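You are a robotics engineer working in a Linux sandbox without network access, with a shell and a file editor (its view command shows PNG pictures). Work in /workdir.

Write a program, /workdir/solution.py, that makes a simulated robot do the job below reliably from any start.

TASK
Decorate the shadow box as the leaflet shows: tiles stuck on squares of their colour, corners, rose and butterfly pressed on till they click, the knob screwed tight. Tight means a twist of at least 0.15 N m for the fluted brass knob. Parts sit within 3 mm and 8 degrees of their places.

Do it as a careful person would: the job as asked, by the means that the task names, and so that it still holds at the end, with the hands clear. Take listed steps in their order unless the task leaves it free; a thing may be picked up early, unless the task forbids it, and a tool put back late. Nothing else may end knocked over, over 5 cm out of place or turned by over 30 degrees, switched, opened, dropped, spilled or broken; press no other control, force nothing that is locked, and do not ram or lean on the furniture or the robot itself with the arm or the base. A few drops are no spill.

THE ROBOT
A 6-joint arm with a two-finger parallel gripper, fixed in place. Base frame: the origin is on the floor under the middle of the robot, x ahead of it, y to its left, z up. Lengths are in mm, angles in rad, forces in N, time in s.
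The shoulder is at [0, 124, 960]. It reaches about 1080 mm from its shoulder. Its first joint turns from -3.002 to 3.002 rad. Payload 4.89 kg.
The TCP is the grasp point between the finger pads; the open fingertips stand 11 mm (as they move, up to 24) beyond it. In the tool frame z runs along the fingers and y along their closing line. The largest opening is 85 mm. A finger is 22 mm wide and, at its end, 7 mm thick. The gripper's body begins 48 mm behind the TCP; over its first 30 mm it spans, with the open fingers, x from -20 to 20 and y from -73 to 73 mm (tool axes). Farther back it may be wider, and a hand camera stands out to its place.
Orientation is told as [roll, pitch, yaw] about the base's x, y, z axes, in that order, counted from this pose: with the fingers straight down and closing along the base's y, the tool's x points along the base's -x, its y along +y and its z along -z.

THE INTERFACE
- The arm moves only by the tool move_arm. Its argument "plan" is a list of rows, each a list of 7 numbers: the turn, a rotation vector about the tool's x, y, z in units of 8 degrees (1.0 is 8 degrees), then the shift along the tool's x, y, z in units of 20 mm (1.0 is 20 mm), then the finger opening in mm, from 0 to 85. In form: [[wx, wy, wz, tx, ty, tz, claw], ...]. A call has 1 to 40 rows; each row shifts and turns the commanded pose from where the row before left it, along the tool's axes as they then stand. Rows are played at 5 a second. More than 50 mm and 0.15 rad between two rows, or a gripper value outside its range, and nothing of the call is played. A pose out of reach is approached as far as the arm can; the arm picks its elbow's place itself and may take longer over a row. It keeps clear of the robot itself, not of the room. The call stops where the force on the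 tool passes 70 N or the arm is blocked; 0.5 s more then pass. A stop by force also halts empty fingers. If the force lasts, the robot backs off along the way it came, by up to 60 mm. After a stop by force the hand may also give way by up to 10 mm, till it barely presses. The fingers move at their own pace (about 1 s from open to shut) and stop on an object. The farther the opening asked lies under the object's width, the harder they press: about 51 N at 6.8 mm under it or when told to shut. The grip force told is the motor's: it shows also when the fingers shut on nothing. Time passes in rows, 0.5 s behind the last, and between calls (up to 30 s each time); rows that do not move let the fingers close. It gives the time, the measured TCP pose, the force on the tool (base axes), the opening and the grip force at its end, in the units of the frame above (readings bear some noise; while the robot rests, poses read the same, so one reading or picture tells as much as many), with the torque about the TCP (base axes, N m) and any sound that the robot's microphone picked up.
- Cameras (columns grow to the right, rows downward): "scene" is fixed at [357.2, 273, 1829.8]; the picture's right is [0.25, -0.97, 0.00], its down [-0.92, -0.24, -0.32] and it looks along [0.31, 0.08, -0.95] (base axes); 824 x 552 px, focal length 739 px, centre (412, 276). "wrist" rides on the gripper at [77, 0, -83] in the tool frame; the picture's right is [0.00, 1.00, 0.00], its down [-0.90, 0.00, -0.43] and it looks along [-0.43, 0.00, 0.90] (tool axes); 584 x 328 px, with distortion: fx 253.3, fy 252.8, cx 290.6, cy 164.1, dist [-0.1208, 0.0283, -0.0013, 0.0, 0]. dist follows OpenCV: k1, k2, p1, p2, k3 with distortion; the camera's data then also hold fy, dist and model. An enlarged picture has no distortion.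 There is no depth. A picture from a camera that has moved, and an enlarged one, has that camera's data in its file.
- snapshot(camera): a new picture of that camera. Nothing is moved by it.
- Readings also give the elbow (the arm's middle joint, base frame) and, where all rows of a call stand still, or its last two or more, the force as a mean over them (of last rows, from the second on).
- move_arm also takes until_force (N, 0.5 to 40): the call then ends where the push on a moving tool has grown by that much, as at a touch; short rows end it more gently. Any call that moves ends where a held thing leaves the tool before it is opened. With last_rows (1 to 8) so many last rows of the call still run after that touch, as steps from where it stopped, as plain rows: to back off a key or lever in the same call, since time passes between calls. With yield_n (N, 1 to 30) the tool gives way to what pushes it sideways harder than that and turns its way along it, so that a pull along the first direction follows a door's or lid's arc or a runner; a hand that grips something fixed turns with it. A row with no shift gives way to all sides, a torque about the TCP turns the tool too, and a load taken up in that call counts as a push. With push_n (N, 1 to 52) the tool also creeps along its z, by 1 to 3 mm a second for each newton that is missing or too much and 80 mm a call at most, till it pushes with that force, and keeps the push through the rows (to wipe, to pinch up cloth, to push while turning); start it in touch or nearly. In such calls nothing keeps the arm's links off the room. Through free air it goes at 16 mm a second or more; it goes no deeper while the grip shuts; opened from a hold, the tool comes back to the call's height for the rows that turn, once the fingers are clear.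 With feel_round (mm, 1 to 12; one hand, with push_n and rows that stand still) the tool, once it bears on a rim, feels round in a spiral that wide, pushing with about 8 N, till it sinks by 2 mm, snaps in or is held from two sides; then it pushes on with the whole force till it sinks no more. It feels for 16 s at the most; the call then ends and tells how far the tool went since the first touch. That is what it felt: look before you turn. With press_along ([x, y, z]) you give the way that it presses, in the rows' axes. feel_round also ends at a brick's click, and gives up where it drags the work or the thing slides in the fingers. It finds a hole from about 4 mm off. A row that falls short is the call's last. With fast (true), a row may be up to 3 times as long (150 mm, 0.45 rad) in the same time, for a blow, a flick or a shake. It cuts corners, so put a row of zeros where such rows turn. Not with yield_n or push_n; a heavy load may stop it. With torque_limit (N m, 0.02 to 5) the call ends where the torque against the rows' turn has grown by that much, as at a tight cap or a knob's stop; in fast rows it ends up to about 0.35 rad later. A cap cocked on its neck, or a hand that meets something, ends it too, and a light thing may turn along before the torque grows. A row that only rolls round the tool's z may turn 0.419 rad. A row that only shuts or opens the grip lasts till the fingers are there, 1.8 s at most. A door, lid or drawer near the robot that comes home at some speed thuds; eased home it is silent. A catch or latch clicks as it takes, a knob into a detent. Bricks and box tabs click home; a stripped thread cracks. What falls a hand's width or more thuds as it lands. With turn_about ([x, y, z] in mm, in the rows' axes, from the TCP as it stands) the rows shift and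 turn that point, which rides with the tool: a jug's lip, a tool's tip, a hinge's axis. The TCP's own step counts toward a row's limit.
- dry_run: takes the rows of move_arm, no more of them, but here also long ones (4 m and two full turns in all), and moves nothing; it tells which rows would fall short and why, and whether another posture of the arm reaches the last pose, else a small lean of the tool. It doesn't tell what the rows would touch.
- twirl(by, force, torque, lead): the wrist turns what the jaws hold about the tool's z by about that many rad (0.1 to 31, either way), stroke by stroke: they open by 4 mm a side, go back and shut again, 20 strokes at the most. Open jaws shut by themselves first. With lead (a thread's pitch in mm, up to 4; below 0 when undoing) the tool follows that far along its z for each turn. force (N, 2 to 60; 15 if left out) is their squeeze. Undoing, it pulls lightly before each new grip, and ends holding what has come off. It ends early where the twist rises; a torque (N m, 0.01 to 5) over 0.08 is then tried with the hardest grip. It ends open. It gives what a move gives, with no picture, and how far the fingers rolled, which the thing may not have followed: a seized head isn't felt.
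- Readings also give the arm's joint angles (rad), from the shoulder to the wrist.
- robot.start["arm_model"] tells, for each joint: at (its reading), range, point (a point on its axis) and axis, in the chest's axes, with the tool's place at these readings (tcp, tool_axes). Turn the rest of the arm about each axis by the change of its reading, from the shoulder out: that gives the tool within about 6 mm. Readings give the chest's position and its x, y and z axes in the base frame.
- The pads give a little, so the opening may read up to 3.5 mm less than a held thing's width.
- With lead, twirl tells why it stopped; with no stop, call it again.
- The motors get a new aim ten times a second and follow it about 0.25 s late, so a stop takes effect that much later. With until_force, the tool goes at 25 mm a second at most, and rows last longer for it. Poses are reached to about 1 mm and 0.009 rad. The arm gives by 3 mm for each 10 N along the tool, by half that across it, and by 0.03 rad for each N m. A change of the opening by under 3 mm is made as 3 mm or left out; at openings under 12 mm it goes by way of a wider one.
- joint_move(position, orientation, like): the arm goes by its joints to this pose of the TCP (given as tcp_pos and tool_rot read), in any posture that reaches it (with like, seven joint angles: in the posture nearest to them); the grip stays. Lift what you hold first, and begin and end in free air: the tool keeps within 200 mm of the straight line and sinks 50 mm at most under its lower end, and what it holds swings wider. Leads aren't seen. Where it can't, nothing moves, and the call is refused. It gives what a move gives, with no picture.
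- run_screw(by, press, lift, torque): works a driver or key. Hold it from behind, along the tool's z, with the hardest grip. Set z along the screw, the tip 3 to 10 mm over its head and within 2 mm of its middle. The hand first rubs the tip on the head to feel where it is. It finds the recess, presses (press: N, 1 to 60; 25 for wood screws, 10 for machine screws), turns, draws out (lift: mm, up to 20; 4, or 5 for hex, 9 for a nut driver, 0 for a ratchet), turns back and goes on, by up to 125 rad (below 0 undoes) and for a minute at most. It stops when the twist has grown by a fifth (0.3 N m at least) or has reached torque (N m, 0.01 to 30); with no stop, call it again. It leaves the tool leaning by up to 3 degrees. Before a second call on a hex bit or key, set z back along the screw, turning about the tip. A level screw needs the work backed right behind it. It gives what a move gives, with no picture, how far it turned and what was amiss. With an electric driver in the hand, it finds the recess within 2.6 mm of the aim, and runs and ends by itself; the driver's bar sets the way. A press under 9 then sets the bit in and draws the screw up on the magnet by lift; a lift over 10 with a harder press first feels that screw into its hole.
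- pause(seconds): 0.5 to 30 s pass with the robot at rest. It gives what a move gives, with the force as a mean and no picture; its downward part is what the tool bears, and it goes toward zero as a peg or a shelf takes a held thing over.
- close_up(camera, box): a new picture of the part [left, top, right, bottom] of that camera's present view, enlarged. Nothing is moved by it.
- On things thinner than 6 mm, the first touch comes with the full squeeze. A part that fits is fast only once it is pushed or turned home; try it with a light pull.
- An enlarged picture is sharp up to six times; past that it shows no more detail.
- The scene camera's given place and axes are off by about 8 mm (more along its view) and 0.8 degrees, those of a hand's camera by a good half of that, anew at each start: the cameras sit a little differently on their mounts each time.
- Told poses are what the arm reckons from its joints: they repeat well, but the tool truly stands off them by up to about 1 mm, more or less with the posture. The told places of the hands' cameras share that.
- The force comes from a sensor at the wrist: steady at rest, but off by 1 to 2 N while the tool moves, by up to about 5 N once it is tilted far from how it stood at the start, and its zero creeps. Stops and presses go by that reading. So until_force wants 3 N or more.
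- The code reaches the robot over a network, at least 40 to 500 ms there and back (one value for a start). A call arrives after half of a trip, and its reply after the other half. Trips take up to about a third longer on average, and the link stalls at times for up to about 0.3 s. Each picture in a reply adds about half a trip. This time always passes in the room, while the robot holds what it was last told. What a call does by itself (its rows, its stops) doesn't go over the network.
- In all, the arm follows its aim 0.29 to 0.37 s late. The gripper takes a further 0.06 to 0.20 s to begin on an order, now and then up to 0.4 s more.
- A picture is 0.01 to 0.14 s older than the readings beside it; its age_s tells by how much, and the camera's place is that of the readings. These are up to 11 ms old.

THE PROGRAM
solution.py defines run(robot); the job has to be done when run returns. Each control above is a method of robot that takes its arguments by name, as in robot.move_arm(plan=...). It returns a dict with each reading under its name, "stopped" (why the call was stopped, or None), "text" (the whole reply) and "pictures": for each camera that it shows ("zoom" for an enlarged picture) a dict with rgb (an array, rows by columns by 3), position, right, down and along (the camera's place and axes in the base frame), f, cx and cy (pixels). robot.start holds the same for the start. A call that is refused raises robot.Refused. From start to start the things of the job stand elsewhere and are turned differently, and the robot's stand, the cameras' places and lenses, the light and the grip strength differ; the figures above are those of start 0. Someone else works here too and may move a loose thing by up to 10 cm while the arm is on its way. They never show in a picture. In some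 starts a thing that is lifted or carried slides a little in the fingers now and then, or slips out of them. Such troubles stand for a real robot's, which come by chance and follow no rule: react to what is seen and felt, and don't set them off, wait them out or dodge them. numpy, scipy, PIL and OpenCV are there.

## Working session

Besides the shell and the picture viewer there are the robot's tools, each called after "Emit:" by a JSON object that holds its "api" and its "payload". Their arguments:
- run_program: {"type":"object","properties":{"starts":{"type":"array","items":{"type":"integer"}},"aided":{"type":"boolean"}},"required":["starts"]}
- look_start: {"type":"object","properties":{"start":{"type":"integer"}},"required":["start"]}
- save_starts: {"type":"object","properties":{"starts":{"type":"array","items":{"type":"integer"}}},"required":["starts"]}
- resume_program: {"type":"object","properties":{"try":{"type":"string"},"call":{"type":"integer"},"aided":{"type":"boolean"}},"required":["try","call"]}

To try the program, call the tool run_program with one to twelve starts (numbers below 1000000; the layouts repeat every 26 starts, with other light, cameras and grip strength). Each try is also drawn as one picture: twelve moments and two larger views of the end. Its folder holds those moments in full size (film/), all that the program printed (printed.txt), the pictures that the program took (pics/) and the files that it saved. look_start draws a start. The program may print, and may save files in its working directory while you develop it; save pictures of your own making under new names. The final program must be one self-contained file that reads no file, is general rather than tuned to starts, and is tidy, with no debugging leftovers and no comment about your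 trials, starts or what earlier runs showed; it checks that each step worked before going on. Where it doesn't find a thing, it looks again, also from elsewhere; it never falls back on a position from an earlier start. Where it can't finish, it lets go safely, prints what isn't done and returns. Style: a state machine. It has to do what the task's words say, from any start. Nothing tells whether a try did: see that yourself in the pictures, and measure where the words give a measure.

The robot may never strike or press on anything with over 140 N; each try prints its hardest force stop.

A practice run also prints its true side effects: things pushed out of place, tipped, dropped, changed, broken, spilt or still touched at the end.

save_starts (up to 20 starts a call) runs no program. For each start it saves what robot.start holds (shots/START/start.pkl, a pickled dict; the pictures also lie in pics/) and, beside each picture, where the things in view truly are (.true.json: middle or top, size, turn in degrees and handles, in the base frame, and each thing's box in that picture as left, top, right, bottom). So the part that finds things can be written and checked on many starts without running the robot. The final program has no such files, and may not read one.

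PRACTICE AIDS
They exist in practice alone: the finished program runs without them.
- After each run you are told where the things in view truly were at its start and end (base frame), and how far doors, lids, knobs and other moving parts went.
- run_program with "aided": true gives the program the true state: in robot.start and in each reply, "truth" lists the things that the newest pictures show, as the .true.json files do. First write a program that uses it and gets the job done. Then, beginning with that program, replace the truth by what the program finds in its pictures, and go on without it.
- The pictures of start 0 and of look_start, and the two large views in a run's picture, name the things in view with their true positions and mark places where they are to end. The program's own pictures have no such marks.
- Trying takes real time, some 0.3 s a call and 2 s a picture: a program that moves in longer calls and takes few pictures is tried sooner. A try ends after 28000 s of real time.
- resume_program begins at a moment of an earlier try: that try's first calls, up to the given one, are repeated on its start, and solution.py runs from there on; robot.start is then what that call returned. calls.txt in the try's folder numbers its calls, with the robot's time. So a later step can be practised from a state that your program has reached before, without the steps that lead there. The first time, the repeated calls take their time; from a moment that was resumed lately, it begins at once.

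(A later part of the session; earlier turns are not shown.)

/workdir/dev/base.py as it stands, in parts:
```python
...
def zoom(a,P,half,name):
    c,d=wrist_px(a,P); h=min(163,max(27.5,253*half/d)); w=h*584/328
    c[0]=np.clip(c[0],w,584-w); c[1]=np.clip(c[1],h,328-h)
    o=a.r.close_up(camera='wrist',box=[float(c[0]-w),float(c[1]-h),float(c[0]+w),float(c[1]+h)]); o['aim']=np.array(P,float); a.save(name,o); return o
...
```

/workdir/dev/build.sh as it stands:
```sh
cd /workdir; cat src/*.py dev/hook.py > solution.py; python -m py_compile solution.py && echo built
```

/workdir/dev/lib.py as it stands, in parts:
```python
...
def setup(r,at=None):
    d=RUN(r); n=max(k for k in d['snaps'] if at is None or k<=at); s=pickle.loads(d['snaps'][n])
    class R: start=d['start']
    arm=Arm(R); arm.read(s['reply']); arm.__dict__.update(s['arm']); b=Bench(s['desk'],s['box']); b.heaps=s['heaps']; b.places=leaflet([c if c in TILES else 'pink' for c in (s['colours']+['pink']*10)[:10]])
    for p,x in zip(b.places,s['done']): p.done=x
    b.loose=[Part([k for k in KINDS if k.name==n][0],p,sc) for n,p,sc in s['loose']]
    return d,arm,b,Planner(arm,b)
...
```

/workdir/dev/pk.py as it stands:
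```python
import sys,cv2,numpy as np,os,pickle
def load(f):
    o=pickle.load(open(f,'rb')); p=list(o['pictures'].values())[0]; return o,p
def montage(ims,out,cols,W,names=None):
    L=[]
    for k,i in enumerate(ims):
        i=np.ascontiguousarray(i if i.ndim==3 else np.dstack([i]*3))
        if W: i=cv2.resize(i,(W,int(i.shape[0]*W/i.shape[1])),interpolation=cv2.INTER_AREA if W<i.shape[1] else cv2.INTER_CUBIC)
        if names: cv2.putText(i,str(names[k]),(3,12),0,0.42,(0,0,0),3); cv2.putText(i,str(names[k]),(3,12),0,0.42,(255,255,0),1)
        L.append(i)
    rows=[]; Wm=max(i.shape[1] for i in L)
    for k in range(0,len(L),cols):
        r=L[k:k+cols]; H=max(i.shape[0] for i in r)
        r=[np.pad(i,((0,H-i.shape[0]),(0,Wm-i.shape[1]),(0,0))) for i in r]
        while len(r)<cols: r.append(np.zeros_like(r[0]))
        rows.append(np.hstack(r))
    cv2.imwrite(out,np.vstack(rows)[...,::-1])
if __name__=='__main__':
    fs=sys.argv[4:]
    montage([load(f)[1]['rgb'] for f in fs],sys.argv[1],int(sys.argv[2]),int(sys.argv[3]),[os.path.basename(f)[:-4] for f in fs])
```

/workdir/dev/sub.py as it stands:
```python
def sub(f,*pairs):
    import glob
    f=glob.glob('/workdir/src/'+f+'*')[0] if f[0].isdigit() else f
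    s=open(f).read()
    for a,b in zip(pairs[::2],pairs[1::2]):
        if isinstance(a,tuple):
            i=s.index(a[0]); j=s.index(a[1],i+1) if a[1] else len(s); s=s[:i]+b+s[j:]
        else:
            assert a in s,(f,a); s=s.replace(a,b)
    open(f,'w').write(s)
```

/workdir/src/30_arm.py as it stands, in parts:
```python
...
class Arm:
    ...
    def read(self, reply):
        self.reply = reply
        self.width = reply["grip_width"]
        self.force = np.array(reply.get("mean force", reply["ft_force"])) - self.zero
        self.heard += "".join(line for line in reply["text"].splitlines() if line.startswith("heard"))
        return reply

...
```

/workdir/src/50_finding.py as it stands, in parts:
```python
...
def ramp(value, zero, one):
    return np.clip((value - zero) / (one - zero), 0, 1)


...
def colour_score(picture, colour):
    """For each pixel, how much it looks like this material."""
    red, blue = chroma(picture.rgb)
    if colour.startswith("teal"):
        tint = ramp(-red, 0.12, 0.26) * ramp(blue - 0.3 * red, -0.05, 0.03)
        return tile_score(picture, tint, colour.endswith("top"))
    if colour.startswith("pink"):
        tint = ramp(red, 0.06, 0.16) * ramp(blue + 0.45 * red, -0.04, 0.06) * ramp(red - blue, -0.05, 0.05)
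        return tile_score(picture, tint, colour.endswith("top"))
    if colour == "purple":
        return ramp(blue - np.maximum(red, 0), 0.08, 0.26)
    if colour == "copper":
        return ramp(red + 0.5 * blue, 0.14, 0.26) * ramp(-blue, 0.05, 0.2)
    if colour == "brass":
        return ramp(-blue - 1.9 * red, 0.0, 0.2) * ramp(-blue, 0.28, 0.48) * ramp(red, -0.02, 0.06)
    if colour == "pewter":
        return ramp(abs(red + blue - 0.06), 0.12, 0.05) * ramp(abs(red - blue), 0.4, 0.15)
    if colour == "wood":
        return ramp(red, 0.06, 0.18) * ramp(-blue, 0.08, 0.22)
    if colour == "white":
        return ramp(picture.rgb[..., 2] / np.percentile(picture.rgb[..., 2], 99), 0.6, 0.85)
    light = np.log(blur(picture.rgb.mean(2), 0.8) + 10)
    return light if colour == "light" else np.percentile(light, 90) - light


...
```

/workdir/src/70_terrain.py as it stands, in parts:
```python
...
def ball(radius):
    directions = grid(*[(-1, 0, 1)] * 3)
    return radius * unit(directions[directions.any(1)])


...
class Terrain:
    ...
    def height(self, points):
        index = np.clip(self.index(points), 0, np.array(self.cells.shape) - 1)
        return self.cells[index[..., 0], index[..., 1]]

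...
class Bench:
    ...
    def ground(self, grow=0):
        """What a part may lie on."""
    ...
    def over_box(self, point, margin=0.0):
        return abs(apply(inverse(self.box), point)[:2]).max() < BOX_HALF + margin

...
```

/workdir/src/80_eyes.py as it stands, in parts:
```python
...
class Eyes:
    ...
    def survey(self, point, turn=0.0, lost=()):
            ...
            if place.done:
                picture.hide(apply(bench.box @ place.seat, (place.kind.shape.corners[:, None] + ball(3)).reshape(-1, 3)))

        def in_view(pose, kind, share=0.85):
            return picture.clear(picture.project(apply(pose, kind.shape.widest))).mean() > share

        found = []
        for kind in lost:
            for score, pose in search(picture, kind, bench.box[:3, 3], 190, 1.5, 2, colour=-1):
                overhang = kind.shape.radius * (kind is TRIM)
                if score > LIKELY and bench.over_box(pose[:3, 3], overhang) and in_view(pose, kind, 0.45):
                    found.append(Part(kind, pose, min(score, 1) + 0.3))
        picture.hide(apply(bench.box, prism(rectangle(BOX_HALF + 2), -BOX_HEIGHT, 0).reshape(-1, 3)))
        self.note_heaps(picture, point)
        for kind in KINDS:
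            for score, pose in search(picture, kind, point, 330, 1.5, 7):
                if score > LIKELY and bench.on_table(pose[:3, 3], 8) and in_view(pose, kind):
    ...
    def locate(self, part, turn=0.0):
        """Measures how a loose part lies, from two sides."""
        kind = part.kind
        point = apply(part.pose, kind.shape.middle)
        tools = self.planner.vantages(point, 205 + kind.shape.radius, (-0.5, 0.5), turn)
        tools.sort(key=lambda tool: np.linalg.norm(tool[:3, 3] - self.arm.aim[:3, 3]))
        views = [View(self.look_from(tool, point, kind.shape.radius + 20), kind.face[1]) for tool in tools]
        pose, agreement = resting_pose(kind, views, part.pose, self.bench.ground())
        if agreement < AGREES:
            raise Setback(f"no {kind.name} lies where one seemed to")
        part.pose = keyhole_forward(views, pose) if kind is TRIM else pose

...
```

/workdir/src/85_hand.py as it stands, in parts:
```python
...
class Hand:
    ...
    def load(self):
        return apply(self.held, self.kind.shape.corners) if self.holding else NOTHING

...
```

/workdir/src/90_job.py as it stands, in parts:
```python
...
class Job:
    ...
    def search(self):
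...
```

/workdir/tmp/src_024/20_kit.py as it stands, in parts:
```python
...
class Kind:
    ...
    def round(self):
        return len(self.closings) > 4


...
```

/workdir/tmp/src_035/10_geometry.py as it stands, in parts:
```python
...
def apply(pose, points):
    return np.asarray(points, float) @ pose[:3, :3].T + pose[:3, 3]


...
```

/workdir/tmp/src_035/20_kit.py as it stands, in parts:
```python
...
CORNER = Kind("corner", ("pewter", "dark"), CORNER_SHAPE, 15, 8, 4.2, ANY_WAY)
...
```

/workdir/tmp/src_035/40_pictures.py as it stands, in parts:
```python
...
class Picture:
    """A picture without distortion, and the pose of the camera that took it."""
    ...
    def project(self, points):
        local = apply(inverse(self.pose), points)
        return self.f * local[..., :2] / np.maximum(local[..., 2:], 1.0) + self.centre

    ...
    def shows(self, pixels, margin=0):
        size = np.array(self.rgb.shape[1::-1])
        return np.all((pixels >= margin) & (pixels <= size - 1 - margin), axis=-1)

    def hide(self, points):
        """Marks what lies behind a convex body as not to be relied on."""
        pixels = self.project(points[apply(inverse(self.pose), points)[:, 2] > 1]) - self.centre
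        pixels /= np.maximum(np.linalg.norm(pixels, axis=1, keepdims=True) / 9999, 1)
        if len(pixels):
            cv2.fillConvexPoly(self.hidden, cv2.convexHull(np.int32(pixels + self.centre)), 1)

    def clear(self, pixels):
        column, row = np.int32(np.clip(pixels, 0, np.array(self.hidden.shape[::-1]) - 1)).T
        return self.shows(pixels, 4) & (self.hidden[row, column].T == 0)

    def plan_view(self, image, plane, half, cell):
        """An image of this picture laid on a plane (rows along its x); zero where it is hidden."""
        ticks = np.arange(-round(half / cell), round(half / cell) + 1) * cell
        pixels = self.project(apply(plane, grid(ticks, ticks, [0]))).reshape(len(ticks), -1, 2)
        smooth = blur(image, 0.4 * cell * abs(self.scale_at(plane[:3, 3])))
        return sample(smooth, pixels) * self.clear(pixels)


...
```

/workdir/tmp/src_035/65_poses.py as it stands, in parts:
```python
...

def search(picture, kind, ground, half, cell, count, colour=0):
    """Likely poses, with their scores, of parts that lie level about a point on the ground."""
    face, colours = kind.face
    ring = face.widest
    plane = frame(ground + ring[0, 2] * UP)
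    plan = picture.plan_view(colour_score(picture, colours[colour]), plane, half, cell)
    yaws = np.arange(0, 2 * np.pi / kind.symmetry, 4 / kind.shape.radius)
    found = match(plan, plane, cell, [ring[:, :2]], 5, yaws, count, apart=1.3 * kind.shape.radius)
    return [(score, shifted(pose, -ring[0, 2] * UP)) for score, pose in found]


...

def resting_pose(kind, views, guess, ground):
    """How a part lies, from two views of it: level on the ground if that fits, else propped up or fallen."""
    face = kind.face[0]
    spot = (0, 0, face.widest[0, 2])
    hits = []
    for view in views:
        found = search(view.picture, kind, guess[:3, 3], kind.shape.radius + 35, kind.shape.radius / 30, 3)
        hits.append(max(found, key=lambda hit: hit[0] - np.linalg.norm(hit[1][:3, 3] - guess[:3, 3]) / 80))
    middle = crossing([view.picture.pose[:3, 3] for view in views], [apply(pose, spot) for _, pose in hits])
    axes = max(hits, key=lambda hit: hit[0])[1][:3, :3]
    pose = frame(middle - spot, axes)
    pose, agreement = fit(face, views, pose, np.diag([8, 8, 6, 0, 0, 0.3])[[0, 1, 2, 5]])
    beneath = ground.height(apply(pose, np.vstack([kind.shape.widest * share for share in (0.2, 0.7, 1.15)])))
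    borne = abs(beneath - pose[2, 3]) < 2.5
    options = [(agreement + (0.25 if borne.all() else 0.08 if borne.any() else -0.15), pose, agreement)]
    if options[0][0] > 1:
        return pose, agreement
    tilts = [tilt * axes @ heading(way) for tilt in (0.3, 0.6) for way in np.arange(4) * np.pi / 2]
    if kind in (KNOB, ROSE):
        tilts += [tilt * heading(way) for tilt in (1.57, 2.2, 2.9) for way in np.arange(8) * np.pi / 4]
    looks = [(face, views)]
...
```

```bash
cd /workdir; head -52 runs/039_start184/log.txt | grep -v "BOX_TOP\|PIN\|bear" | sed 's/  */ /g; s/agree //; s/d(tool)//; s/rose([^ ]* //; s/keyh([^ ]* //; s/butt([^ ]* //; s/knob([^ ]* //g' | cut -c1-150
```

```text
LOCATE #570 corner
 locate[0] #574 corner 0.46 [501. 599.1 756.6] yaw -167 tilt 28.8 | truth d [-2.88 4.05 13.49] yaw 0.5 tilt 9
 !! locate Setback('no corner lies where one seemed to') w 85.1
 RECOVER #574 
 survey #578 corn(-84,269)0.56 corn(363,276)0.44 corn(-83,243)0.28
LOCATE #578 corner
 locate[1] #582 corner 0.83 [504. 618.3 738.1] yaw -169 tilt 0.0 | truth d [ 0.44 0.08 -0.42] yaw -0.0 tilt 0
 grasp open 24.0 lean 0 tooltilt 0 roll -0.7 slack 166
 fit[2] #585 CORNER_SHAPE 0.85  [-0.26 0.34 -0. ] [-0. -0. -0.2] | truth d [ 0.14 0.35 -0.42] yaw 0.1 tilt 0
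 took w 14.7 [-0.07 0. 28.82]
 AIM #591 
 fit[5] #595 CORNER_SHAPE 0.80  [ 0.84 -0. -0. ] [-0. 0. 3.1] | truth d [ 0.26 -1.19 0.56] yaw -0.5 tilt 0
 FASTEN #595 
 put_on [0.21 0.07 2.54] F [0.58 0.41 5.72]
 #614 move_arm {} z796.1 F [-7.02, -4.8, 36.73] M [-0.18, 0.04, 0.0] w 14.7 heard: snap
 fit[7] #622 CORNER_SHAPE 0.82  [-1.44 -0.51 0.01] [-0. -0. -0.5] | truth d [ 0.65 0.63 -0.94] yaw 0.1 tilt 0
LOCATE #622 corner
 locate[8] #626 corner 0.20 [960.4 599.8 737.6] yaw 7 tilt 28.0 
 !! locate Setback('no corner lies where one seemed to') w 85.1
 RECOVER #626 
 survey #630 corn(-83,243)0.28
 SEARCH #630 
 survey #632 corn(-83,243)0.28
 SEARCH #632 
 survey #634 knob(-19,209)0.83
 SEARCH #634 
 survey #636 knob(-19,209)0.83
 SEARCH #636 
 survey #638 knob(-19,209)0.83
 SEARCH #638 
 survey #640 knob(-19,209)0.83
 SEARCH #640 
 survey #642 butt(44,332)0.83
 SEARCH #642 
 survey #644 butt(44,332)0.83
 SEARCH #644 
 survey #646 butt(44,332)0.83
 SEARCH #646 
 survey #648 knob(-20,208)0.85
 SEARCH #648 
 survey #650 knob(126,342)0.60
 SEARCH #650 
 survey #652 knob(-20,207)0.79
 SEARCH #652 
 survey #654 knob(-20,207)0.79
 SEARCH #654 
```

```bash
cd /workdir; cat > dev/t34.py <<'E'
exec(open('/workdir/dev/lib.py').read())
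d,arm,b,pl=setup('039_start184'); ims=[];names=[]
fs=sorted(glob.glob('runs/039_start184/pics/*zoom.png'),key=lambda f:int(f.split('/')[-1].split('_')[0]))
for f in fs[13:36]:
    j=json.load(open(f[:-3]+'json')); j['rgb']=cv2.imread(f)[...,::-1]; p=Picture(j,d['C'],d['white'])
    c=p.project(np.array([656,452,773.]))
    if not p.shows(c,30): continue
    for place in b.places:
        if place.done: p.hide(apply(b.box @ place.seat, (place.kind.shape.corners[:, None] + ball(3)).reshape(-1, 3)))
    print([(round(s,2),q[:2,3].round().tolist(),round(p.clear(p.project(apply(q,CORNER.shape.widest))).mean(),2)) for s,q in search(p,CORNER,b.box[:3,3],190,1.5,5,colour=-1)])
    im=np.uint8(np.clip(p.rgb+p.hidden[...,None]*np.float32([0,0,50]),0,255)); ims.append(cv2.resize(im,(500,281))); names.append(f[-12:-9])
montage(ims[:3],'tmp/a.png',3,0,names)
E
python dev/t34.py | sed 's/np.float64//g' | head -8
```

```text
[(0.54, [386.0, 329.0], (0.75)), (0.44, [560.0, 548.0], (1.0)), (0.43, [383.0, 286.0], (1.0)), (0.43, [428.0, 425.0], (0.62)), (0.41, [399.0, 371.0], (0.5))]
[(0.85, [389.0, 319.0], (1.0)), (0.59, [389.0, 367.0], (1.0)), (0.57, [389.0, 476.0], (0.88)), (0.46, [383.0, 275.0], (1.0)), (0.44, [389.0, 214.0], (1.0))]
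```

View /workdir/tmp/a.png

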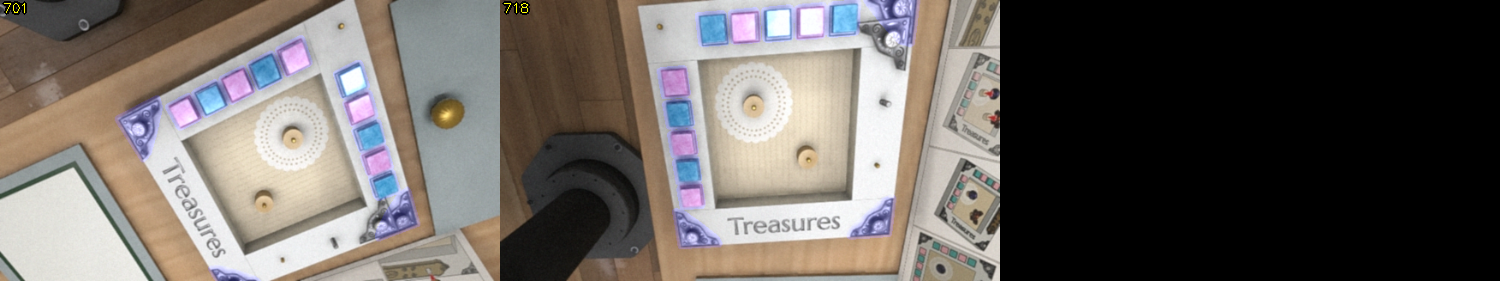

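```bash
cd /workdir; cat > dev/t34.py <<'E'
exec(open('/workdir/dev/lib.py').read())
d,arm,b,pl=setup('039_start184'); ims=[];names=[]
fs=sorted(glob.glob('runs/039_start184/pics/*zoom.png'),key=lambda f:int(f.split('/')[-1].split('_')[0]))
cs=colour_score
for f in fs[13:40]:
    j=json.load(open(f[:-3]+'json')); j['rgb']=cv2.imread(f)[...,::-1]; p=Picture(j,d['C'],d['white'])
    c=p.project(np.array([656,452,773.]))
    if not p.shows(c,30): continue
    for place in b.places:
        if place.done: p.hide(apply(b.box @ place.seat, (place.kind.shape.corners[:, None] + ball(3)).reshape(-1, 3)))
    for name,fn in (('dark',lambda p,c:cs(p,'dark')),('ramp',lambda p,c:ramp(cs(p,'dark'),0.15,0.5)),('both',lambda p,c:ramp(cs(p,'dark'),0.12,0.4)*cs(p,'pewter'))):
        colour_score=fn
        print(name,[(round(s,2),q[:2,3].round().tolist()) for s,q in search(p,CORNER,b.box[:3,3],160,1.5,25,colour=-1) if b.over_box(q[:3,3])][:3])
E
python dev/t34.py | sed 's/np.float64//g' | head -12
```

```text
dark [(0.4, [626.0, 311.0]), (0.32, [620.0, 434.0]), (0.27, [504.0, 304.0])]
ramp [(0.54, [626.0, 313.0]), (0.52, [620.0, 434.0]), (0.45, [504.0, 304.0])]
both [(0.43, [662.0, 458.0]), (0.15, [608.0, 268.0]), (0.14, [563.0, 266.0])]
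dark [(0.37, [627.0, 310.0]), (0.33, [504.0, 305.0]), (0.28, [662.0, 458.0])]
ramp [(0.53, [626.0, 311.0]), (0.53, [504.0, 307.0]), (0.44, [498.0, 430.0])]
both [(0.45, [662.0, 458.0]), (0.17, [447.0, 476.0]), (0.14, [552.0, 260.0])]
```

```bash
cd /workdir; cat > tmp/e.py <<'E'
exec(open('/workdir/dev/sub.py').read())
sub('50','''    if colour == "wood":''','''    if colour == "pewter on white":
        return 1.4 * colour_score(picture, "pewter") * ramp(colour_score(picture, "dark"), 0.12, 0.4)
    if colour == "wood":''')
sub('65','def search(picture, kind, ground, half, cell, count, colour=0):','def search(picture, kind, ground, half, cell, count, on_box=False):',
'''    plan = picture.plan_view(colour_score(picture, colours[colour]), plane, half, cell)
''','''    colour = "pewter on white" if on_box and kind is CORNER else colours[0]
    plan = picture.plan_view(colour_score(picture, colour), plane, half, cell)
''','def resting_pose(kind, views, guess, ground):','def resting_pose(kind, views, guess, bench):',
'''kind.shape.radius + 35, kind.shape.radius / 30, 3)
''','''kind.shape.radius + 35, kind.shape.radius / 30, 3,
                       bench.over_box(guess[:3, 3]))
''','beneath = ground.height(','beneath = bench.ground().height(')
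sub('80','190, 1.5, 2, colour=-1)','190, 1.5, 5, on_box=True)','part.pose, self.bench.ground())','part.pose, self.bench)')
E
python tmp/e.py && sh dev/build.sh
```

```text
built
```

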